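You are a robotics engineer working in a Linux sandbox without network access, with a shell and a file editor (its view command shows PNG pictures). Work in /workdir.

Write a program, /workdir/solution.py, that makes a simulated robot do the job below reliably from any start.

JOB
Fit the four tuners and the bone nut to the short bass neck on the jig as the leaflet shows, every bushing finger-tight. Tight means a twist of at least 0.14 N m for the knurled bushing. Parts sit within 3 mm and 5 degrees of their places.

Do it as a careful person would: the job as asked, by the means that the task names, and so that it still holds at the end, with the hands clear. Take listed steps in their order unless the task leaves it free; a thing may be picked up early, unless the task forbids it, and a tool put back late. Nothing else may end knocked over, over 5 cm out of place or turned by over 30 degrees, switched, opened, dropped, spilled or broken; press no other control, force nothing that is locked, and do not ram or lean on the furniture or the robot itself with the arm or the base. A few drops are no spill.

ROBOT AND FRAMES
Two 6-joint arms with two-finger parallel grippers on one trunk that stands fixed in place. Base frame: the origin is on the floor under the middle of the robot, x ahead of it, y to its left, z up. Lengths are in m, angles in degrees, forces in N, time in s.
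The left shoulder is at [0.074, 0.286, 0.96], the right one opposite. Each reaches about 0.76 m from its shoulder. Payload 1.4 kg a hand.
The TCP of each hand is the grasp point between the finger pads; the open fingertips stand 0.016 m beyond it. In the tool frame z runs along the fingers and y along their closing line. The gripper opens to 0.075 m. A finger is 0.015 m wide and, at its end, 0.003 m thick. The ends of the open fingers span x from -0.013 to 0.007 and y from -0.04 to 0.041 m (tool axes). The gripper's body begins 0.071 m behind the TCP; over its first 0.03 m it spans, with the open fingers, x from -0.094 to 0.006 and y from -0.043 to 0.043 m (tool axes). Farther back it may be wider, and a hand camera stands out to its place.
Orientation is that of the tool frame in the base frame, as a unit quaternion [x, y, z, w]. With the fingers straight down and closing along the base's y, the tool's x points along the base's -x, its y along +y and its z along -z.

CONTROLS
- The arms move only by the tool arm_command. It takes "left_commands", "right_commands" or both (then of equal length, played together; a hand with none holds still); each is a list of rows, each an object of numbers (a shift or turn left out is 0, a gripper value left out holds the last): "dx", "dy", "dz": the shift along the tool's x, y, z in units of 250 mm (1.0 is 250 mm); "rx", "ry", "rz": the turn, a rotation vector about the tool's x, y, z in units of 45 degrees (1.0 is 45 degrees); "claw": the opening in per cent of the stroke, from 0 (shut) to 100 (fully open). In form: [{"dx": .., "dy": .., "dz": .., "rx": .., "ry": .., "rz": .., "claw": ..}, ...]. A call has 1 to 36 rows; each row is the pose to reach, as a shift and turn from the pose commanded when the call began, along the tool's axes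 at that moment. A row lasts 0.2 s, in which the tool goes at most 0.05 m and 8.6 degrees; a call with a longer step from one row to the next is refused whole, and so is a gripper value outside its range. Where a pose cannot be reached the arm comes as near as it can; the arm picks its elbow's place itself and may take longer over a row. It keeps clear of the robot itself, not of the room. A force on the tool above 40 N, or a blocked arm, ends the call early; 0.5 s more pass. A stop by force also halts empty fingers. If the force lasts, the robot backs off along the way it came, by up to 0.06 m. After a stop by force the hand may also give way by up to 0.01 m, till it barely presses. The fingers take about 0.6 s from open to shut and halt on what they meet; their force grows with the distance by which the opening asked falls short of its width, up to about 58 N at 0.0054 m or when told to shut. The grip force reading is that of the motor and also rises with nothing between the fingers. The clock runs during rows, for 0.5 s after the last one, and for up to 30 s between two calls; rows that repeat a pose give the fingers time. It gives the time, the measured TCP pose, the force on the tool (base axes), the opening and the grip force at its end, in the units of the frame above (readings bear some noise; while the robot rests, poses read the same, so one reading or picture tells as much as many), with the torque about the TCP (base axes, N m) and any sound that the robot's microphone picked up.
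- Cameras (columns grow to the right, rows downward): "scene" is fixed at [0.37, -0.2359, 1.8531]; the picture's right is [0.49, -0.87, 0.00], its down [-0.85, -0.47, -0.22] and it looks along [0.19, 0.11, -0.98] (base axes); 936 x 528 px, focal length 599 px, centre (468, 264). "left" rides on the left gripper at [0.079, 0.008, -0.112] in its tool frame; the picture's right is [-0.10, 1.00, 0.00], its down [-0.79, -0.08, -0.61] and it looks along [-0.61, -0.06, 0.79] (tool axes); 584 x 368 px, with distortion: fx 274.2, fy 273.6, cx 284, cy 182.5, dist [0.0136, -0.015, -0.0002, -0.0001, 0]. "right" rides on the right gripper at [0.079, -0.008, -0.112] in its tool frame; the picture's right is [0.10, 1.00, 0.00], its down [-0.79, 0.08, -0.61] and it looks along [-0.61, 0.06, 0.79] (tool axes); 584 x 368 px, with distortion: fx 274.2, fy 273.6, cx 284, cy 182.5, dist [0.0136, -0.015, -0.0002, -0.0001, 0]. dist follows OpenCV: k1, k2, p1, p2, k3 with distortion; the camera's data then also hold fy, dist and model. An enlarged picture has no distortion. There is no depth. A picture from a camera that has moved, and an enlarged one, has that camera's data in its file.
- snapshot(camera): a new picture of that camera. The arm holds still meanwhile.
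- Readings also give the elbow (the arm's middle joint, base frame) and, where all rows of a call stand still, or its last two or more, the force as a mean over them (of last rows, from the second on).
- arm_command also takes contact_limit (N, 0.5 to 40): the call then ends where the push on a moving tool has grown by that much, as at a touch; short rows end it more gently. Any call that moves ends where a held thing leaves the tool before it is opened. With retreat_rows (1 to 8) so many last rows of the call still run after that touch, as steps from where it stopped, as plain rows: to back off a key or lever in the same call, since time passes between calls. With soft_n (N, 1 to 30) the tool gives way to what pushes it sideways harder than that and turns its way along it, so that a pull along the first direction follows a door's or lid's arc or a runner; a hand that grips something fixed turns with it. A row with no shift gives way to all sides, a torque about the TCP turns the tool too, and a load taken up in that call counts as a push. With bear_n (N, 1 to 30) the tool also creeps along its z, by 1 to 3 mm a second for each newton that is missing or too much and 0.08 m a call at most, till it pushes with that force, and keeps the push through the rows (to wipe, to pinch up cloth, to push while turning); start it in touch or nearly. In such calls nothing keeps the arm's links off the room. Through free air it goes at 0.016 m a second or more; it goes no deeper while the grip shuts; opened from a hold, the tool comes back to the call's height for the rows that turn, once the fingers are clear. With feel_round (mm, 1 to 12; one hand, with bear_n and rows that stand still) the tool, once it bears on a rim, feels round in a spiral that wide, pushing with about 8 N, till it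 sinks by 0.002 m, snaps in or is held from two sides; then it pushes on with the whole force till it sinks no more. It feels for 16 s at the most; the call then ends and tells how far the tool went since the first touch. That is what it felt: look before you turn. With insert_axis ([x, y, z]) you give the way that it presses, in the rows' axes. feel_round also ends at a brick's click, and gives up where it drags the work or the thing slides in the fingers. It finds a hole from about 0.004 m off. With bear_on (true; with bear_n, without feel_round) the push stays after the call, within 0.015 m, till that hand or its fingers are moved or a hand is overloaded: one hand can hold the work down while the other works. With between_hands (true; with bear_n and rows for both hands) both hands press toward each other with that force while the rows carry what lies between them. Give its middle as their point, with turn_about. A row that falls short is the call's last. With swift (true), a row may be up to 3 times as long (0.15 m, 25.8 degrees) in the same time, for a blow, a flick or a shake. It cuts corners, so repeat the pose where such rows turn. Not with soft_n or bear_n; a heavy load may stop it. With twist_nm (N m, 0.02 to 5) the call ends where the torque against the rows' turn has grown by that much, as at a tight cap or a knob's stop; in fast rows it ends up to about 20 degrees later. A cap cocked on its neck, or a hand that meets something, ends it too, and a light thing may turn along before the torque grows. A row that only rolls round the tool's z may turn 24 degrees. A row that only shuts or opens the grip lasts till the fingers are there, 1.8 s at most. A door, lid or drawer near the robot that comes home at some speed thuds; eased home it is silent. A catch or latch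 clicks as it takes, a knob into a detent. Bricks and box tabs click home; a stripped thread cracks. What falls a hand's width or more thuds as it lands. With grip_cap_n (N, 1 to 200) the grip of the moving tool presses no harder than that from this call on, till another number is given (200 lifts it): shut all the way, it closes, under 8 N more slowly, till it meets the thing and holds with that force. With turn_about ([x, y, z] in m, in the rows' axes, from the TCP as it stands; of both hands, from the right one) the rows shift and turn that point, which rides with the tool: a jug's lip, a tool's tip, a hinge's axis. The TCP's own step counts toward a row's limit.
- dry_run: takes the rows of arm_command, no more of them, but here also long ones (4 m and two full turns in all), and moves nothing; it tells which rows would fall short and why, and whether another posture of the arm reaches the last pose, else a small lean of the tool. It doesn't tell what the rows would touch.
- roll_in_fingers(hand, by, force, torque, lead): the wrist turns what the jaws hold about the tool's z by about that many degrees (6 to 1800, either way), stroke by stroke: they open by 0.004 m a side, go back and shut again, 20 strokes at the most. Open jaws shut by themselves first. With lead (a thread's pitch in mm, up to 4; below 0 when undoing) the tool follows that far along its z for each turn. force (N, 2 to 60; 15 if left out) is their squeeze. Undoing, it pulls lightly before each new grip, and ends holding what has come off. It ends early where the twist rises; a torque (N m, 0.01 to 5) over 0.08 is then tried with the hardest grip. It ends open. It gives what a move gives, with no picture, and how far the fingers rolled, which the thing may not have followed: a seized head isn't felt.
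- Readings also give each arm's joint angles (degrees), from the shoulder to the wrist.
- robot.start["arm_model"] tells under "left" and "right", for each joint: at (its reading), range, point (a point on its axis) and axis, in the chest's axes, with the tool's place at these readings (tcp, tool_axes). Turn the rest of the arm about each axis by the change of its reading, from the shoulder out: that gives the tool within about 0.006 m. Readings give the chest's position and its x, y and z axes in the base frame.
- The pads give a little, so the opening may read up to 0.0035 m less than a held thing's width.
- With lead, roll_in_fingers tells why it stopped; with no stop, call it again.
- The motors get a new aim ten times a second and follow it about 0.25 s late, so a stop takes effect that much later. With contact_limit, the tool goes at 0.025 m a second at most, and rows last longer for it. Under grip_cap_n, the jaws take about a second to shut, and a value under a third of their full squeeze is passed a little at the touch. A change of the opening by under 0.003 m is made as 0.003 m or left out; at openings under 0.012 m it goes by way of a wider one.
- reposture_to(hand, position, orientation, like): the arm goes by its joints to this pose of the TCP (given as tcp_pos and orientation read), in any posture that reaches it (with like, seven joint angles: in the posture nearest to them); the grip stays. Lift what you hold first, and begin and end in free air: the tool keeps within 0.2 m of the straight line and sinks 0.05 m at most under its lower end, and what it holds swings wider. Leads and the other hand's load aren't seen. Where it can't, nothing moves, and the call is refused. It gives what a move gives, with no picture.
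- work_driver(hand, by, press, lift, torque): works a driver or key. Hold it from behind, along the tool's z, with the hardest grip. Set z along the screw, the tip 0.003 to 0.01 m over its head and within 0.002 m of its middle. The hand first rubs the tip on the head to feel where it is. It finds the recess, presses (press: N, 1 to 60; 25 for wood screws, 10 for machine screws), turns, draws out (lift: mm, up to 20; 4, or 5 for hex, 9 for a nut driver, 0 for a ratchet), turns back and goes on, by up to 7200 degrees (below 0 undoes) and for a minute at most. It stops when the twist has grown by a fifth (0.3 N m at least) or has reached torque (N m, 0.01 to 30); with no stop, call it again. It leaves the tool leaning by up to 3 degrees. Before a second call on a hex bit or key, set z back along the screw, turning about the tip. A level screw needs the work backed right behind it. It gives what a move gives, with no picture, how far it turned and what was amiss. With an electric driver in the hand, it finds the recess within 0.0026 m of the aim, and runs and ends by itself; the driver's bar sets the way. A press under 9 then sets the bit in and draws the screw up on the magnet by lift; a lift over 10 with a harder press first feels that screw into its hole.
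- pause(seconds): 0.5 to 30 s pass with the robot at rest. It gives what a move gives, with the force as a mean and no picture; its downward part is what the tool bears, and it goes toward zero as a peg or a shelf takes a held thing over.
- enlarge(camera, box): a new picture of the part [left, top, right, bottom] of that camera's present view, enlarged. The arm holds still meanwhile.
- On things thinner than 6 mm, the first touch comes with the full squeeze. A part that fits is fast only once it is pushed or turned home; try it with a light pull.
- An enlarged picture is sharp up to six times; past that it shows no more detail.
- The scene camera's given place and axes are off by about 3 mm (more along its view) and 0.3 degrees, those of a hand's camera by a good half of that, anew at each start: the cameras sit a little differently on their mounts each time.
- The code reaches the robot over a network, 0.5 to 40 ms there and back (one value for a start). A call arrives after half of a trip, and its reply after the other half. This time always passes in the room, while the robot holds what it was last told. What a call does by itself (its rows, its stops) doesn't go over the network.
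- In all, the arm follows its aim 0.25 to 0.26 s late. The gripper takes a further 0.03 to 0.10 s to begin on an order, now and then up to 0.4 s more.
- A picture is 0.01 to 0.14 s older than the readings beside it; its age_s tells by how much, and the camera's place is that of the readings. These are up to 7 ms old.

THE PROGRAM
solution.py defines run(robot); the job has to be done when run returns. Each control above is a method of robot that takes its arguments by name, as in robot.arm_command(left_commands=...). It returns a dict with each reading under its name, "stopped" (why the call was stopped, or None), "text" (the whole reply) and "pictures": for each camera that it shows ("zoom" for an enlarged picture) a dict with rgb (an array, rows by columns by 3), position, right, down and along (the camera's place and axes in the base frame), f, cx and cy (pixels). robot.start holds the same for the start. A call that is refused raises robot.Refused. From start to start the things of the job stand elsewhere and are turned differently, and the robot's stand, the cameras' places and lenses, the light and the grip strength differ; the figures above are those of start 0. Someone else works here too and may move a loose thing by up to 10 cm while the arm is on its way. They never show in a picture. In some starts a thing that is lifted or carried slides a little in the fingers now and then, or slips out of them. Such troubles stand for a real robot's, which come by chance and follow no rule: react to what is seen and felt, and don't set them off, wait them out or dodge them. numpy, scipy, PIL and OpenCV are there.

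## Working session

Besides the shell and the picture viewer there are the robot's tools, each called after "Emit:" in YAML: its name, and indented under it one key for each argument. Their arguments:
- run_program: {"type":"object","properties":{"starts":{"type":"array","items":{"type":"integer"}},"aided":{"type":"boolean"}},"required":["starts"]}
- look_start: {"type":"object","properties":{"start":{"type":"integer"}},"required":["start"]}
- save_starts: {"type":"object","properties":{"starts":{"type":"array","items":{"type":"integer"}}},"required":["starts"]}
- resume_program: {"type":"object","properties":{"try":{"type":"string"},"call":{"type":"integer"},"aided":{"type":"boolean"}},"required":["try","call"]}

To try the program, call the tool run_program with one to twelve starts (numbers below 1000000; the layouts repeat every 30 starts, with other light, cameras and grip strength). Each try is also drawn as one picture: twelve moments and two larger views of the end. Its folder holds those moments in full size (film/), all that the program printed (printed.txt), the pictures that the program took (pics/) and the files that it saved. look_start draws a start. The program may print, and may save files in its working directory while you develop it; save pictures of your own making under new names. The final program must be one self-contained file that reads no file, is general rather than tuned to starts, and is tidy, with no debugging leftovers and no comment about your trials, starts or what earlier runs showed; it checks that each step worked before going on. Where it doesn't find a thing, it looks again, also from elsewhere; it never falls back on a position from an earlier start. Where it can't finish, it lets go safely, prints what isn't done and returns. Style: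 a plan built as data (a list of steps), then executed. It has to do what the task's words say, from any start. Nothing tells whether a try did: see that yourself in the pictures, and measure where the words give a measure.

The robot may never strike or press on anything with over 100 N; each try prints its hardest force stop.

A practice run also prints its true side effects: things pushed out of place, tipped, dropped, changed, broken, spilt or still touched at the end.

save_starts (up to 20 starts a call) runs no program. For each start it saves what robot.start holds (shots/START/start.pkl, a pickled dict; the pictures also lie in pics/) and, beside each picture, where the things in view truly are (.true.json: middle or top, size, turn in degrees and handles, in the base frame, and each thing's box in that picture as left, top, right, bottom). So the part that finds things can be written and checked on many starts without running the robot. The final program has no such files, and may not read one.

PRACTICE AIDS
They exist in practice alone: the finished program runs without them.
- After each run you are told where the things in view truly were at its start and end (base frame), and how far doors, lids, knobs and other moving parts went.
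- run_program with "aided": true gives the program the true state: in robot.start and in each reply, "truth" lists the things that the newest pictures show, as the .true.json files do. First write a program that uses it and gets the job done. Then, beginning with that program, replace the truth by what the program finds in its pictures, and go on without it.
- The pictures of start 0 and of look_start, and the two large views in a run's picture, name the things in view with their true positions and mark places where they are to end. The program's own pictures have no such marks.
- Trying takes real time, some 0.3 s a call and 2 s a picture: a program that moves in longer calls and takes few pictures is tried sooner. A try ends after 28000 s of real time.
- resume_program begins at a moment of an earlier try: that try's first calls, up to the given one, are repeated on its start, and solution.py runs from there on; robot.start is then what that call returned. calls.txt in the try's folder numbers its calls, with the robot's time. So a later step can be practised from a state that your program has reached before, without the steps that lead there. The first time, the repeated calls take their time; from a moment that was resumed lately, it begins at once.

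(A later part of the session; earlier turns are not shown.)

```bash
cd /workdir; cat src/30_arm.py
```

```text
# ---------------------------------------------------------------- the arms (joints in degrees)

UPPER_ARM, FOREARM, CRANK, WRIST, HAND, TCP_OFFSET = 0.264, 0.2522, 13.76, 0.0739, 0.1664, 0.044
LIMITS = np.array([[-148, -88, CRANK + 6, -88, 2, -118], [173, 118, 175, 88, 178, 118]])
FOLDED = np.array([-80.0, -20, 115, 70, 90, 0])
STIFFNESS = np.array([80.0, 80, 80, 10, 10, 10]) * DEG
BACKLASH = np.array([0.11, 0.06, 0.01, 0.02, 0.09, 0.05])
SCATTER = np.array([0.12, 0.22, 0.4, 0.25, 0.15, 0.14])
LEAST_STEP = np.array([0.15, 0.25, 0.35, 0.2, 0.15, 0.15])
JOINT_SETS = [np.flatnonzero(chosen) for chosen in itertools.product((0, 1), repeat=6)][1:]
STROKE = 0.075
NO_LOAD = (0.0, (0, 0, 0))

# What the filter learns: joint offsets, the shoulder's pose, two link lengths, the give of three
# joints under gravity, and a rest that holds only near the present posture.
ERROR_START = np.r_[np.zeros(14), 0.07, 0.0, 0.2, np.zeros(6)]
ERROR_SPREAD = np.r_[1.2, 0.8, 0.8, 1.2, 2.5, 2.5, spread(7, 2, 0.5, 0.1), 1.5 * MM, 1.5 * MM,
                     0.04, 0.1, 0.2, spread(0.8, 0.8, 0.17, 0.17)]
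LOCAL = slice(17, 23)


def shoulder(side):
    return np.array([0.06, -0.3 * side, 0.96])


def chain(side, q, longer=(0.0, 0.0)):
    """The tool's pose, and each joint's axis with a point on it; side is 1 for the right arm."""
    swing = shift(*shoulder(side)) @ turn("z", side * q[0])
    pitches = np.array([q[1], q[1] + q[2] - CRANK, q[1] + q[2] + q[3]]) * DEG
    lengths = np.array([UPPER_ARM + longer[0], FOREARM + longer[1], WRIST])
    local = np.zeros((6, 3))
    local[2:5, 0], local[2:5, 2] = (lengths * np.sin(pitches)).cumsum(), (lengths * np.cos(pitches)).cumsum()
    local[1:, 0] += 0.02
    local[5] = local[4]
    wrist = swing @ shift(*local[4]) @ turn("y", pitches[2] / DEG) @ turn("x", side * (q[4] - 90))
    axes = np.array([(0, 0, side), *[swing[:3, 1]] * 3, side * wrist[:3, 0], side * wrist[:3, 2]])
    return wrist @ turn("z", side * q[5]) @ shift(TCP_OFFSET, 0, HAND), axes, apply(swing, local)


def joints_for(side, pose):
    """The joint angles for a pose of the tool; the elbow comes out straight where it is too far."""
    wrist = apply(pose, (-TCP_OFFSET, 0, -HAND)) - shoulder(side)
    swing = np.arctan2(wrist[1], wrist[0]) / DEG
    local = turn("z", -swing) @ pose
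    across, pitch = np.arcsin(np.clip(-local[1, 2], -1, 1)), np.arctan2(local[0, 2], local[2, 2]) % (2 * np.pi)
    roll = heading(turn("x", -across / DEG) @ turn("y", -pitch / DEG) @ local)
    out, up = np.hypot(*wrist[:2]) - 0.02 - WRIST * np.sin(pitch), wrist[2] - WRIST * np.cos(pitch)
    bend = np.arccos(np.clip((out ** 2 + up ** 2 - UPPER_ARM ** 2 - FOREARM ** 2)
                             / (2 * UPPER_ARM * FOREARM), -1, 1))
    lift = np.arctan2(out, up) - np.arctan2(FOREARM * np.sin(bend), UPPER_ARM + FOREARM * np.cos(bend))
    return np.array([side * swing, lift / DEG, bend / DEG + CRANK, (pitch - lift - bend) / DEG - CRANK,
                     side * across / DEG + 90, side * roll])


def jacobian(side, q, point):
    """The shift of a point in the base frame, and the turn, for one degree of each joint."""
    _, axes, points = chain(side, q)
    return np.vstack([np.cross(axes, point - points).T, axes.T]) * DEG


def gravity(side, q, load=NO_LOAD):
    """The torques on the joints from the arm's own weight, and from a load (kg, place in tool axes)."""
    tool, axes, points = chain(side, q)
    places = np.vstack([points[2:5], apply(tool, [(-0.041, 0, -0.11), load[1]])])
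    lever = places[:, None] - points
    torques = 9.81 * (axes[:, 1] * lever[..., 0] - axes[:, 0] * lever[..., 1])
    carried = np.arange(6) <= np.array([[1], [2], [3], [5]])
    return np.array([1.1, 0.68, 0.22, 1.0]) @ (torques[:4] * carried), load[0] * torques[4]


def room(q):
    """How many degrees the joints keep from their limits."""
    return min((q - LIMITS[0]).min(), (LIMITS[1] - q).min())


class Arm:
    """One arm: where it truly is, and moves that allow for its friction.

    q holds the joints' readings and aim what they were last told.  pose() gives the hand's place
    among the things, as learned from pictures.
    """

    def __init__(self, robot, name):
        self.robot, self.name, self.side = robot, name, 1 if name == "right" else -1
        self.errors, self.doubt = ERROR_START.copy(), np.diag(ERROR_SPREAD ** 2)
        self.q = self.aim = self.mount = self.held = self.grip = None
        self.play, self.bias, self.bias_doubt = np.zeros(6), np.zeros(6), np.full(6, 0.01)
        self.load = NO_LOAD
        self.read(robot.start)
        self.last_seen_at = self.q

    def read(self, reply):
        q = np.delete(reply[self.name + "_joint angles"], 2)
        tool = chain(self.side, q)[0]
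        slope = jacobian(self.side, q, tool[:3, 3])[:3]
        q = q + slope.T @ np.linalg.solve(slope @ slope.T + 1.2e-5 * np.eye(3),
                                          reply[self.name + "_tcp_pos"] - tool[:3, 3])
        if self.q is not None:
            step = q - self.q
            self.play = np.clip(self.play - step * (np.abs(step) > 0.07), -BACKLASH, BACKLASH)
        self.q, self.width = q, reply[self.name + "_grip_width"]
        if self.held:
            self.held.pose = self.pose() @ self.grip

    # ---- where the hand is

    def pose(self, q=None, errors=None):
        q, errors = self.q if q is None else q, self.errors if errors is None else errors
        bent = q + errors[:6] + self.play
        bent[1:4] += errors[14:17] * sum(gravity(self.side, q, self.load))[1:4]
        tool = motion(errors[6:12], shoulder(self.side)) @ chain(self.side, bent, errors[12:14])[0]
        return motion(errors[LOCAL], tool[:3, 3]) @ tool

    def solve(self, pose, rounds=3):
        """The readings at which the hand is at that pose."""
        q = joints_for(self.side, pose)
        for _ in range(rounds):
            q = joints_for(self.side, chain(self.side, q)[0] @ inverse(self.pose(q)) @ pose)
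        return q

    def eye(self):
        """The camera's pose, how it depends on the errors, and its covariance."""
        fade = np.ones(len(self.errors))
        fade[LOCAL] = np.exp(-np.sqrt(np.sum((self.q - self.last_seen_at) ** 2) + 9) / 50)
        self.last_seen_at = self.q
        self.errors = ERROR_START + fade * (self.errors - ERROR_START)
        self.doubt = self.doubt * np.outer(fade, fade) + np.diag((1 - fade ** 2) * ERROR_SPREAD ** 2)
        eye = self.pose() @ self.mount
        slope = np.stack([gap(self.pose(errors=self.errors + 0.01 * step) @ self.mount, eye) / (0.01 * step.sum())
                          for step in np.diag(ERROR_SPREAD)], 1)
        return eye, slope, slope @ self.doubt @ slope.T

    def learn(self, slope, miss, information):
        """Takes in how far the camera was found from where it was thought to be."""
        noise = slope @ self.doubt @ slope.T + np.diag(spread(0.25, 0.25, 0.05, 0.05) ** 2)
        gain = self.doubt @ slope.T @ information @ np.linalg.inv(noise @ information + np.eye(6))
        self.errors = self.errors + gain @ miss
        self.doubt = self.doubt - gain @ slope @ self.doubt
        if self.held:
            self.held.pose = self.pose() @ self.grip

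    def hold(self, part, mass, middle=(0, 0, 0)):
        """Notes that the fingers have shut on a part, which has brought it to their middle."""
        self.held, self.grip = part, inverse(self.pose()) @ part.pose
        self.grip[1, 3] -= apply(self.grip, middle)[1]
        self.load = (mass, apply(self.grip, middle))
        part.pose = self.pose() @ self.grip

    # ---- moves

    def aim_for(self, q, way):
        """What to tell the joints so that they come to rest at q, each going the given way or not at all."""
        own, load = gravity(self.side, q, self.load)
        torque = np.abs(own + load)
        ahead = np.array([0.22, 0.25, 0.6, 0.42, 0.6, 0.5]) + np.array([0, 0.085, 0, 0.42, 0.4, 0]) * torque
        behind = np.array([0.22, 0.0, 0.82, 0.35, 0.6, 0.5]) + np.array([0, 0.148, 0, 0.62, 0.4, 0]) * torque
        return q + self.bias - load / STIFFNESS + (ahead - behind) / 2 + way * (ahead + behind) / 2

    def send(self, aims, width=None, hold=2, pace=1.0, **options):
        """Goes through the aims, in as many rows as the limits of a row ask for."""
        poses, last = [chain(self.side, self.aim)[0]], self.aim
        for aim in aims:
            aim = np.clip(aim, *LIMITS)
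            for count in itertools.count(1):
                steps = [chain(self.side, q)[0] for q in np.linspace(last, aim, count + 1)]
                gaps = np.array([gap(b, a) for a, b in zip(steps, steps[1:])]).reshape(-1, 2, 3)
                if (np.linalg.norm(gaps, axis=2) < pace * np.array([0.049, 8.4 * DEG])).all():
                    break
            poses, last = poses + steps[1:], aim
        poses += poses[-1:] * hold
        self.aim = last
        for first in range(0, len(poses) - 1, 36):
            rows = []
            for pose in poses[first + 1:first + 37]:
                twist = gap(inverse(poses[first]) @ pose, np.eye(4)) / np.repeat([0.25, 45 * DEG], 3)
                rows.append(dict(zip(("dx", "dy", "dz", "rx", "ry", "rz"), twist.tolist())))
                if width is not None:
                    rows[-1]["claw"] = float(np.clip(100 * width / STROKE, 0, 100))
            reply = self.robot.arm_command(**{self.name + "_commands": rows}, **options)
            self.read(reply)
            if reply["stopped"]:
                self.aim = None
                raise Setback(f"the {self.name} arm was stopped: {reply['stopped']}")

    def reposture(self, q):
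        """Goes to a posture by the robot's own means, after which its aim is known again."""
        tool = chain(self.side, q)[0]
        self.read(self.robot.reposture_to(
            hand=self.name, position=tool[:3, 3].tolist(), like=np.insert(q, 2, 0).tolist(),
            orientation=Rotation.from_matrix(tool[:3, :3]).as_quat().tolist()))
        self.aim = np.array(q, float)

    def aims_along(self, path):
        aims = []
        for start, end in zip([self.q] + list(path), path):
            way = np.sign(end - start) * (np.abs(end - start) > LEAST_STEP / 2)
            if np.abs(end - start).max() > 12:
                aims.append(self.aim_for(start + (end - start) * 3 / np.abs(end - start).max(), way))
            if way.any():
                aims.append(self.aim_for(end, way))
        return aims

    def follow(self, path, **options):
        """Goes through the postures of a path."""
        self.send(self.aims_along(path), **options)

    def line(self, target, pace=0.4, **options):
        """Goes straight to a pose."""
        start = self.pose()
        way = gap(target, start)
        count = int(max(np.linalg.norm(way[:3]) / 0.015, np.linalg.norm(way[3:]) / (6 * DEG))) + 1
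        self.follow([self.solve(motion(way * share, start[:3, 3]) @ start)
                     for share in np.arange(1, count + 1) / count], pace=pace, **options)

    def step(self, change):
        """Turns some joints a little and leaves the others stuck."""
        way = np.sign(change)
        goal = self.q + (self.play + change + way * BACKLASH) * np.abs(way)
        aim = self.aim_for(goal, way)
        further = way * (self.aim - aim) + 0.18
        self.send([aim + way * further.clip(0)])
        gain = np.abs(way) * self.bias_doubt / (self.bias_doubt + SCATTER ** 2)
        self.bias += gain * (goal + way * further.clip(0) - self.q).clip(-2, 2)
        self.bias_doubt = (1 - gain) * self.bias_doubt + 0.02 * SCATTER ** 2

    def miss(self, target, point=(0, 0, 0)):
        return gap(target @ shift(*point), self.pose() @ shift(*point))

    def settle(self, target, tolerance, point=(0, 0, 0), tries=8):
        """Trims the hand's pose, by the joints that land most exactly, till a point of it is in place."""
        for _ in range(tries):
            miss = self.miss(target, point) / tolerance
            if np.abs(miss).max() < 1:
                return True
            slope = jacobian(self.side, self.q, apply(chain(self.side, self.q)[0], point)) / tolerance[:, None]
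            options = []
            for joints in JOINT_SETS:
                some, change = slope[:, joints], np.zeros(6)
                change[joints] = np.linalg.solve(some.T @ some + 0.02 * np.eye(len(joints)), some.T @ miss)
                change[joints] = np.copysign(np.abs(change).clip(LEAST_STEP, 6), change)[joints]
                rest = np.abs(miss - slope @ change)
                options.append((4 * np.sum((rest - 0.5).clip(0) ** 2) + 0.3 * rest @ rest
                                + 0.15 * np.sum((some * SCATTER[joints]) ** 2), change))
            self.step(min(options, key=lambda option: option[0])[1])
        return np.abs(self.miss(target, point) / tolerance).max() < 1

    def dip(self, depth):
        """The change of the joints that lowers the hand by the shoulder alone."""
        change = np.zeros(6)
        change[1] = -depth / jacobian(self.side, self.q, chain(self.side, self.q)[0][:3, 3])[2, 1]
        return change

    def fingers(self, width, hold=3, **options):
        self.send([self.aim], width, hold, **options)
```

```bash
cd /workdir; cat src/20_vision.py src/40_cell.py
```

```text
# ---------------------------------------------------------------- laying shapes over pictures

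class View:
    """A picture with its camera; the pose's axes are the picture's right, down and along."""

    def __init__(self, picture):
        self.rgb = np.ascontiguousarray(picture["rgb"], np.uint8)
        self.size = np.array(self.rgb.shape[1::-1])
        self.focal = np.array([picture["f"], picture.get("fy", picture["f"])], float)
        self.centre = np.array([picture["cx"], picture["cy"]], float)
        self.bend = np.asarray(picture.get("dist", (0, 0)), float)[:2]
        self.pose = np.eye(4)
        axes = np.stack([picture["right"], picture["down"], picture["along"]], 1)
        self.pose[:3, :3] = Rotation.from_matrix(axes).as_matrix()
        self.pose[:3, 3] = picture["position"]
        self.blurred = {}

    def swell(self, flat):
        r2 = np.minimum((flat ** 2).sum(-1, keepdims=True), 2.0)
        return 1 + r2 * (self.bend[0] + r2 * self.bend[1])

    def depth(self, points):
        return (points - self.pose[:3, 3]) @ self.pose[:3, 2]

    def project(self, points):
        local = (np.asarray(points, float) - self.pose[:3, 3]) @ self.pose[:3, :3]
        flat = local[..., :2] / np.maximum(local[..., 2:], 1e-3)
        return flat * self.swell(flat) * self.focal + self.centre

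    def rays(self, pixels):
        flat = (np.asarray(pixels, float) - self.centre) / self.focal
        flat = flat / self.swell(flat / self.swell(flat))
        return flat @ self.pose[:3, :2].T + self.pose[:3, 2]

    def shows(self, pixels, border=0):
        return ((pixels > border) & (pixels < self.size - border)).all(-1)

    def gain(self):
        """The factors that bring the bench top, which most of the work area shows, to its own colour."""
        level = np.stack(np.meshgrid(np.linspace(0.4, 0.8, 40), np.linspace(-0.5, 0.4, 80), BENCH), -1)
        pixels = self.project(level.reshape(-1, 3))
        seen = self.colours(pixels[None], 2.0)[0, self.shows(pixels)]
        return np.float32(WOOD) / np.median(seen, axis=0).clip(20) if len(seen) else 1.0

    def colours(self, pixels, blur):
        if blur not in self.blurred:
            self.blurred[blur] = cv2.GaussianBlur(self.rgb, (0, 0), blur)
        return cv2.remap(self.blurred[blur], (pixels - 0.5).astype(np.float32), None,
                         cv2.INTER_LINEAR, borderMode=cv2.BORDER_REPLICATE).astype(np.float32)


def cast(view, things, pixels):
    """What each pixel should show: its depth, the solid's number and its colour (nan: a mirror)."""
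    rays = view.rays(pixels)
    depth, owner = np.full(len(rays), 9.0), np.full(len(rays), -1)
    colour = np.tile(np.array(WALL, float), (len(rays), 1))
    number = -1
    for thing in things:
        eye, local = apply(inverse(thing.pose), view.pose[:3, 3]), rays @ thing.pose[:3, :3]
        for solid in thing.solids:
            number += 1
            corners = apply(thing.pose, solid.corners)
            ahead = view.depth(corners) > 0.01
            if not ahead.any():
                continue
            near = np.arange(len(rays))
            if ahead.all():
                outline = view.project(corners)
                near = near[((pixels > outline.min(0) - 2) & (pixels < outline.max(0) + 2)).all(1)]
            if not len(near):
                continue
            slope = local[near] @ solid.planes[:, :3].T + 1e-12
            meets = -(solid.planes[:, :3] @ eye + solid.planes[:, 3]) / slope
            entries = np.where(slope < 0, meets, -9.0)
            face, entry = entries.argmax(1), entries.max(1)
            hit = (entry < np.where(slope > 0, meets, 9.0).min(1)) & (entry > 0) & (entry < depth[near])
            upward = solid.planes[face[hit], :3] @ thing.pose[2, :3]
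            near = near[hit]
            depth[near], owner[near] = entry[hit], number
            shade = (0.65 + 0.35 * upward)[:, None]
            colour[near] = shade * solid.colour if solid.colour else np.nan
    return depth, owner, colour


class Edges:
    """Points on the visible edges of some things, with the change of colour expected at each."""

    def __init__(self, view, things, others, spacing=4.0):
        ends, owners, number = [np.zeros((0, 2, 3))], [np.zeros((0, 2), int)], -1
        for k, thing in enumerate(things):
            eye = apply(inverse(thing.pose), view.pose[:3, 3])
            for solid in thing.solids:
                number += 1
                if len(solid.ends):
                    front = (solid.planes[:, :3] @ eye + solid.planes[:, 3] > 0)[solid.faces].sum(1)
                    seen = (front == 1) | ((front == 2) & solid.sharp)
                    ends.append(apply(thing.pose, solid.ends[seen]))
                    owners.append(np.tile([number, k], (seen.sum(), 1)))
        ends, owners = np.concatenate(ends), np.concatenate(owners)
        pixels = view.project(ends)
        keep = (view.depth(ends) > 0.02).all(1) & view.shows(pixels.mean(1), -0.3 * view.size[0])
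        ends, owners, run = ends[keep], owners[keep], pixels[keep, 1] - pixels[keep, 0]
        lengths = np.linalg.norm(run, axis=1) + 1e-9
        marks = np.arange(spacing / 2, lengths.sum(), max(spacing, lengths.sum() / 2500))
        piece = np.searchsorted(lengths.cumsum(), marks)
        share = (lengths.cumsum()[piece] - marks) / lengths[piece]
        points = ends[piece, 1] + share[:, None] * (ends[piece, 0] - ends[piece, 1])
        normals = (run[piece] / lengths[piece, None])[:, ::-1] * [1, -1]
        pixels = view.project(points)
        sides = np.concatenate([pixels + 1.2 * normals, pixels - 1.2 * normals])
        depth, owner, colour = (np.array(np.split(a, 2)) for a in cast(view, things + others, sides))
        own, mirror = owner == owners[piece, 0], np.isnan(colour[..., 0]).any(0)
        hidden = (~own & (depth < view.depth(points) - 0.004 - 3 * view.depth(points) ** 2
                          / view.focal[0] / np.abs(view.pose[2, 3] - points[:, 2]).clip(0.02))).any(0)
        contrast = np.nan_to_num(colour[0] - colour[1])
        strength = np.linalg.norm(contrast, axis=1)
        keep = (view.shows(pixels, 4) & own.any(0) & ~hidden
                & np.where(mirror, ~np.isnan(colour[..., 0]).all(0), strength > 25))
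        self.view, self.points, self.normals = view, points[keep], normals[keep]
        self.contrast = (contrast / (strength[:, None] + 1e-9))[keep]
        self.mirror, self.thing = mirror[keep], owners[piece, 1][keep]

    def response(self, change):
        """How well changes of colour (edges by trials by 3) match what is expected, 0 to 1."""
        signed = np.einsum("ijk,ik->ij", change, self.contrast)
        value = np.where(self.mirror[:, None], 0.7 * np.linalg.norm(change, axis=2), signed)
        return value.clip(0) / (np.abs(value) + 12)

    def scores(self, moves, blur):
        """The mean match of the edges after each of the moves."""
        scores = []
        for some in np.array_split(moves, len(moves) // 400 + 1):
            points = np.einsum("kab,ib->ika", some[:, :3, :3], self.points) + some[:, :3, 3]
            pixels, step = self.view.project(points), blur * self.normals[:, None]
            change = self.view.colours(pixels + step, blur) - self.view.colours(pixels - step, blur)
            scores.append((self.response(0.5 * change) * self.view.shows(pixels)).mean(0))
        return np.concatenate(scores)

    def offsets(self, move, reach):
        """How far along its normal each edge is found, and how clearly."""
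        steps = np.arange(-reach - 2, reach + 2.01, 0.5)
        pixels = self.view.project(apply(move, self.points))[:, None] + steps[:, None] * self.normals[:, None]
        along = 1.5 * self.normals[:, None, ::-1] * [1, -1]
        profile = sum(self.view.colours(pixels + k * along, 0.7) for k in (-1, 0, 1)) / 3
        match, steps = self.response((profile[:, 3:] - profile[:, :-3]) / 1.5), steps[:-3] + 0.75
        left, middle, right = match[:, :-2], match[:, 1:-1], match[:, 2:]
        peaks = np.where((middle >= left) & (middle > right), middle, 0)
        best = (peaks * np.exp(-0.5 * (steps[1:-1] / reach) ** 2)).argmax(1)
        a, b, c = (m[np.arange(len(best)), best] for m in (left, middle, right))
        found = steps[1:-1][best] + 0.25 * ((a - c) / np.minimum(a - 2 * b + c, -1e-6)).clip(-2, 2)
        return found, (2.5 * peaks[np.arange(len(best)), best] - 0.25).clip(0, 1)

    def jacobian(self, move, pivot):
        points = apply(move, self.points)
        here = self.view.project(points)
        slope = np.stack([((self.view.project(points + 1e-5 * axis) - here) * self.normals).sum(1)
                          for axis in np.eye(3)], 1) / 1e-5
        return np.hstack([slope, np.cross(points - pivot, slope)])


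class Fit:
    """The move that lays some things over pictures of them, and how well it does.

    sigma holds the move to what is likely; information is what the pictures tell about it,
    and quality the share of the expected edges that is seen.
    """

    def __init__(self, views, things, others, pivot, sigma, reaches=(6, 3, 1.5), start=None):
        self.move = np.eye(4) if start is None else start
        self.information, self.quality, self.count = np.zeros((6, 6)), 0.0, 0
        self.shares = np.zeros((2, len(things)))
        prior = np.diag(np.asarray(sigma) ** -2.0) if np.ndim(sigma) == 1 else np.linalg.inv(sigma)
        for reach in reaches:
            moved = [thing.moved(self.move) for thing in things]
            sets = [e for e in (Edges(view, moved, others) for view in views) if len(e.points)]
            if not sets:
                return
            base = inverse(self.move)
            for _ in range(3):
                since, centre = self.move @ base, apply(self.move, pivot)
                found, clear = map(np.concatenate, zip(*(e.offsets(since, reach) for e in sets)))
                jacobian = np.concatenate([e.jacobian(since, centre) for e in sets])
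                so_far, step = gap(self.move @ shift(*pivot), shift(*pivot)), np.zeros(6)
                for width in (reach, 0.6 * reach, 0.4 * reach + 0.2):
                    weight = clear / (1 + ((found - jacobian @ step) / width) ** 2) ** 2
                    self.information = jacobian.T @ (jacobian * weight[:, None]) / (2 + reach) ** 2
                    pull = jacobian.T @ (weight * found) / (2 + reach) ** 2
                    step = np.linalg.solve(self.information + prior, pull - prior @ so_far)
                self.move = motion(step, centre) @ self.move
        seen = clear * np.exp(-0.5 * ((found - jacobian @ step) / 1.2) ** 2)
        owner = np.concatenate([e.thing for e in sets])
        self.shares = np.array([np.bincount(owner, w, len(things)) for w in (seen, None)])
        self.quality, self.count = seen.mean(), len(seen)


def best_fit(views, things, others, pivot, sigma, moves, blur=2.0, tries=3):
    """Tries the moves on the first view and refines the best few that differ."""
    edges = Edges(views[0], things, others)
    if len(edges.points) < 10:
        return Fit(views, things, others, pivot, sigma)
    edges = Edges(views[0], things, others, 4.0 * max(1, len(edges.points) / 250))
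    scores, fits = edges.scores(moves, blur), []
    probes = edges.points[::len(edges.points) // 6 + 1]
    places = views[0].project(np.einsum("kab,ib->kia", moves[:, :3, :3], probes) + moves[:, None, :3, 3])
    for _ in range(tries):
        best = scores.argmax()
        if fits and scores[best] < 0.75 * top:
            break
        top = top if fits else scores[best]
        fits.append(Fit(views, things, others, pivot, sigma, (3 * blur, 2 * blur, 3, 1.5), moves[best]))
        scores[np.linalg.norm(places - places[best], axis=2).mean(1) < 3 * blur] = -1
    most = max(fit.count for fit in fits) + 1
    return max(fits, key=lambda fit: fit.quality * min(1, fit.count / most / 0.7))


def grid(pivot, axes, spans, steps):
    """Moves along and about the given axes: spans and steps hold three shifts and three turns."""
    ranges = [np.arange(-round(span / step), round(span / step) + 1) * step if span else [0.0]
              for span, step in zip(spans, steps)]
    twists = np.stack(np.meshgrid(*ranges), -1).reshape(-1, 2, 3) @ axes.T
    return motion(twists.reshape(-1, 6), pivot)


def scatter(pivot, sigma, count=600):
    """Moves of a likely size, the first of them none at all."""
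    return motion(np.random.default_rng(0).normal(size=(count, 6)) * sigma * np.linspace(0, 2, count)[:, None] ** 0.5, pivot)


def slopes(picture, hue, low, high):
    """Which way a map grows in that hue between two levels, with strong edges counting alike."""
    grey = np.clip((picture @ np.float32(hue) - low) / (high - low), 0.1, 0.9).astype(np.float32)
    slope = np.stack(np.gradient(cv2.GaussianBlur(grey, (0, 0), 1.2)), -1)
    return slope / (np.linalg.norm(slope, axis=2, keepdims=True) + 0.15)


def likely_poses(view, model, top, hue, yaws, region, step=0.0015):
    """Where and how turned a thing, lying as the model does, best matches the picture."""
    corners = apply(model.pose, np.concatenate([solid.corners for solid in model.solids]))
    radius = int(min(np.linalg.norm(corners[:, :2], axis=1).max(), 0.2) / step) + 4
    size = (np.subtract(region[1], region[0]) / step).astype(int) + 1
    x, y = np.meshgrid(*(region[0][i] + step * np.arange(-radius, size[i] + radius) for i in (0, 1)),
                       indexing="ij")
    level = np.stack([x, y, np.full_like(x, BENCH + top * MM)], -1)
    shown = view.shows(view.project(level), 2) & (view.depth(level) > 0.02)
    eye = View({"rgb": np.zeros((2 * radius + 1,) * 2 + (3,)), "f": 5 / step, "cx": radius, "cy": radius,
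                "position": (0, 0, level[0, 0, 2] + 5), "right": (0, 1, 0), "down": (1, 0, 0),
                "along": (0, 0, -1)})
    drawn = cast(eye, [model, Thing("bench", standing(0, 0))], np.indices(eye.size).T.reshape(-1, 2))[2]
    drawn = np.where(np.isnan(drawn), STEEL, drawn).reshape(eye.rgb.shape).astype(np.float32)
    low, high = np.dot(WOOD, hue), (drawn @ hue).max()
    field = slopes(view.colours(view.project(level), 0.7) * view.gain(), hue, low, high) * shown[..., None]
    best, best_yaw = np.full(size, -1.0), np.zeros(size)
    for yaw in yaws:
        spin = cv2.getRotationMatrix2D((radius, radius), float(yaw), 1)
        pattern = slopes(cv2.warpAffine(drawn, spin, drawn.shape[:2], borderValue=WOOD), hue, low, high)
        score = cv2.matchTemplate(field, pattern, cv2.TM_CCORR) / (pattern ** 2).sum()
        best_yaw[score > best], best = yaw, np.maximum(score, best)
    peaks = np.argwhere((best >= cv2.dilate(best, np.ones((9, 9)))) & (best > 0.25))
    return [(shift(*(region[0] + step * peak)) @ turn("z", best_yaw[tuple(peak)]) @ model.pose,
             best[tuple(peak)]) for peak in peaks[np.argsort(-best[tuple(peaks.T)])]]
# ---------------------------------------------------------------- the bench and what is on it

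WORK_AREA = np.array([(0.28, -0.68), (0.80, 0.66)])

# For each kind: how many there are, the height of its top, the hues in which it stands out,
# the headings to try, and the share of its edges that has to be seen.
SEARCH = {
    "jig": (1, 22, [(-1, 0, 0)], range(-12, 13, 3), 0.5),
    "neck": (1, 24, [(0.8, 0.55, -0.3)], range(-42, 43, 3), 0.5),
    "rest": (1, 6, [(-0.6, -0.6, -0.4)], range(-45, 46, 3), 0.5),
    "tuner": (4, 12, [(-0.3, 0.2, 0.9)], range(0, 360, 10), 0.5),
    "nut": (1, NUT_HIGH, [(0, 0.4, 0.9)], range(0, 180, 10), 0.5),
    "bushing": (4, BUSHING_HIGH, [(0.6, 0.3, -0.75), (0.35, 0, -1), (0.7, 0.7, 0)], [0], 0.6),
    "washer": (4, RIDGE + WASHER_THICK, [(-1, 0, 1)], [0], 0.3),
}


def hand_pose(place, yaw, lean):
    """A hand with a level closing line whose fingers lean from straight down toward a heading."""
    return shift(*place) @ turn("z", yaw) @ turn("y", 180 - lean)


class Cell:
    """The robot with its arms, the loose things, and those that have been fitted."""

    def __init__(self, robot):
        self.robot, self.arms = robot, [Arm(robot, "left"), Arm(robot, "right")]
        self.loose, self.fitted, self.walls, self.scene = [], {}, [], None

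    @property
    def things(self):
        return self.loose + list(self.fitted.values())

    @property
    def jig(self):
        return self.fitted["jig", 0]

    def loose_part(self, kind, goal):
        parts = [part for part in self.loose if part.kind == kind]
        if not parts:
            raise Setback(f"no loose {kind} is to be seen")
        return min(parts, key=lambda part: np.linalg.norm(part.place - goal[:3, 3]))

    def relief(self, margin, without=None):
        return Relief([thing for thing in self.things + self.walls if thing is not without], margin)

    # ---- from above

    def enlarged(self, left, top, width, height):
        reply = self.robot.enlarge(camera="scene", box=[left, top, left + width, top + height])
        return reply["pictures"]["zoom"]

    def panorama(self):
        """The whole view of the scene camera, three times as sharp."""
        self.scene = self.scene or View(self.robot.snapshot(camera="scene")["pictures"]["scene"])
        width, height = (self.scene.size // 3).tolist()
        tiles = [[self.enlarged(j * width, i * height, width, height) for j in range(3)] for i in range(3)]
        return View(dict(tiles[0][0], rgb=np.vstack([np.hstack([t["rgb"] for t in row]) for row in tiles])))

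    def close_up(self, place):
        size = self.scene.size // 6
        corner = np.clip(self.scene.project(place) - size / 2, 0, self.scene.size - size).astype(int)
        return View(self.enlarged(*corner.tolist(), *size.tolist()))

    def find(self, view, kind, count, region=WORK_AREA):
        """The loose things of a kind that a picture shows, apart from those that are known."""
        _, top, hues, yaws, least = SEARCH[kind]
        model = Thing(kind, standing(0, 0, 0, RIDGE * MM * (kind == "washer")))
        taken = Relief([t for t in self.things if (kind, t.kind) != ("washer", "rest")], 0.005)
        free_turn = len(yaws) > 1
        span = 0.6 * DEG * (yaws[1] - yaws[0]) if free_turn else 0
        found = []
        for hue in hues:
            poses = [(pose, score) for pose, score in likely_poses(view, model, top, hue, yaws, region)
                     if taken.headroom(np.array([(*pose[:2, 3], BENCH + MM)])) > 0]
            for pose, score in poses[:2 * count + 2]:
                thing = Thing(kind, pose)
                moves = grid(thing.place, np.eye(3), (0.003, 0.003, 0, 0, 0, span), (MM, MM, 0, 0, 0, span / 3))
                fit = best_fit([view], [thing], self.things + [GROUND], thing.place,
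                               spread(5, 0, 0, 5 * free_turn), moves, 1.5, 2)
                if fit.quality > least:
                    found.append((score * fit.quality, thing.moved(fit.move)))
        chosen = []
        for _, thing in sorted(found, key=lambda entry: -entry[0]):
            if len(chosen) < count and all(np.linalg.norm(thing.place - t.place) > 0.018 for t in chosen):
                chosen.append(thing)
        return chosen

    def survey(self):
        """Finds all loose things anew, with the arms out of the way."""
        for arm in self.arms:
            self.park(arm)
        view, self.loose = self.panorama(), []
        for kind, (count, *_) in SEARCH.items():
            count -= sum(key[0] == kind for key in self.fitted)
            found = self.find(view, kind, count) if count else []
            if kind != "jig":
                self.loose += found
            elif found:
                self.fitted["jig", 0] = found[0]
            elif count:
                raise Setback("the jig is not to be seen")
        if not self.walls:
            rightmost = min(thing.skin()[:, 1].min() for thing in self.things)
            self.walls = [Thing("rear", self.jig.pose), Thing("side", standing(self.jig.place[0], rightmost - 0.05))]

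    # ---- from the hands

    def hand_view(self, arm):
        view = View(self.robot.snapshot(camera=arm.name)["pictures"][arm.name])
        if arm.mount is None:
            tool = chain(arm.side, arm.q)[0]
            fingers = hand_parts(tool, arm.width)
            moves = grid(tool[:3, 3], view.pose[:3, :3], (0.004, 0.004, 0, 0, 0, 0), (MM,) * 6)
            fit = best_fit([view], fingers, [], view.pose[:3, 3], spread(1.2, 1.2, 0.15, 0.15), moves)
            arm.mount = inverse(tool) @ inverse(fit.move) @ view.pose
        return view

    def look(self, arm, anchors=None):
        """Learns where a hand is from what its camera shows of the anchors (of all things, if none are named)."""
        view = self.hand_view(arm)
        view.pose, slope, doubt = arm.eye()
        eye, axes = view.pose[:3, 3], view.pose[:3, :3]
        hand = hand_parts(arm.pose(), arm.width) + [arm.held] * bool(arm.held) + [GROUND]
        sight = np.sqrt(np.trace(doubt[3:, 3:]) / 3 + np.trace(doubt[:3, :3]) / 3 / 0.15 ** 2)
        for span in (min(4 * sight, 7.2 * DEG), 7.2 * DEG):
            moves = grid(eye, axes, (0, 0, 0, span, span, 0.6 * span), np.array([0, 0, 0, 0.6, 0.6, 1.5]) * DEG)
            fit = best_fit([view], self.things, hand, eye, doubt + np.diag(spread(2, 2, 0.5, 0.5) ** 2), moves, 2.5)
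            if fit.quality > 0.45:
                break
        else:
            raise Setback(f"the {arm.name} camera does not show what it should")
        anchors = anchors or self.things
        others = [thing.moved(fit.move) for thing in self.things if thing not in anchors]
        fit = Fit([view], anchors, others + hand, eye, spread(10, 10, 3, 3), (3, 1.5), fit.move)
        arm.learn(slope, gap(inverse(fit.move) @ view.pose, view.pose), fit.information)
        view.pose = arm.pose() @ arm.mount
        return view

    def refit(self, arm, views, thing, sigma):
        """Corrects the pose of one thing and tells what share of its edges is seen."""
        others = [t for t in self.things if t is not thing] + hand_parts(arm.pose(), arm.width) + [GROUND]
        pivot = apply(arm.pose(), PAD) if thing is arm.held else thing.skin().mean(0)
        fit = best_fit(views, [thing], others, pivot, sigma, scatter(pivot, sigma))
        if fit.quality > 0.3:
            thing.pose = fit.move @ thing.pose
            if thing is arm.held:
                arm.grip = inverse(arm.pose()) @ thing.pose
        return fit.quality

    # ---- getting about

    def travel(self, arm, goal, **options):
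        """Takes an arm to a posture, no higher over the things than it must go."""
        relief, points = self.relief(0.012), hand_skin(STROKE)
        if arm.held:
            points = np.vstack([points, apply(inverse(arm.pose()), arm.held.skin())])
        heights = [arm.pose(q)[2, 3] for q in (arm.q, goal)]
        for level in min(heights) + np.arange(0, 0.2, 0.015):
            ends = [np.clip(arm.solve(shift(z=level - z) @ arm.pose(q)), *LIMITS) if z < level else q
                    for q, z in zip((arm.q, goal), heights)]
            path = list(ends)
            for parked, other in (ends, ends[::-1]):
                if parked[0] < FOLDED[0] + 10 < other[0]:
                    path.insert(1, np.r_[other[0], FOLDED[1:]])
            postures = np.concatenate([np.linspace(a, b, 20) for a, b in zip(path, path[1:])])
            if all(relief.headroom(apply(arm.pose(q), points)) > 0.012 for q in postures):
                return arm.follow(path + [goal], **options)
        raise Setback(f"the {arm.name} arm has no clear way")

    def park(self, arm):
        if arm.aim is None:
            arm.reposture(FOLDED)
        elif np.abs(arm.q - FOLDED).max() > 5:
            self.travel(arm, FOLDED)

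    def take_turn(self, arm):
        """Parks the other arm; an arm that has not worked yet first looks round to learn its errors."""
        self.park(self.arms[arm is self.arms[0]])
        if arm.mount is not None:
            return True
        toward = apply(self.jig.pose, (-0.1, -0.25 - 0.15 * arm.side, 0)) - shoulder(arm.side)
        bearing = np.arctan2(toward[1], toward[0]) / DEG
        for radius, height, yaw, lean in ((0.38, 0.15, 0, 5), (0.46, 0.14, 30, 30), (0.5, 0.13, -25, 40)):
            place = apply(standing(*shoulder(arm.side)[:2], bearing), (radius, 0, height))
            self.travel(arm, arm.solve(hand_pose(place, bearing + yaw, lean)), width=STROKE, hold=4)
            self.look(arm)
```

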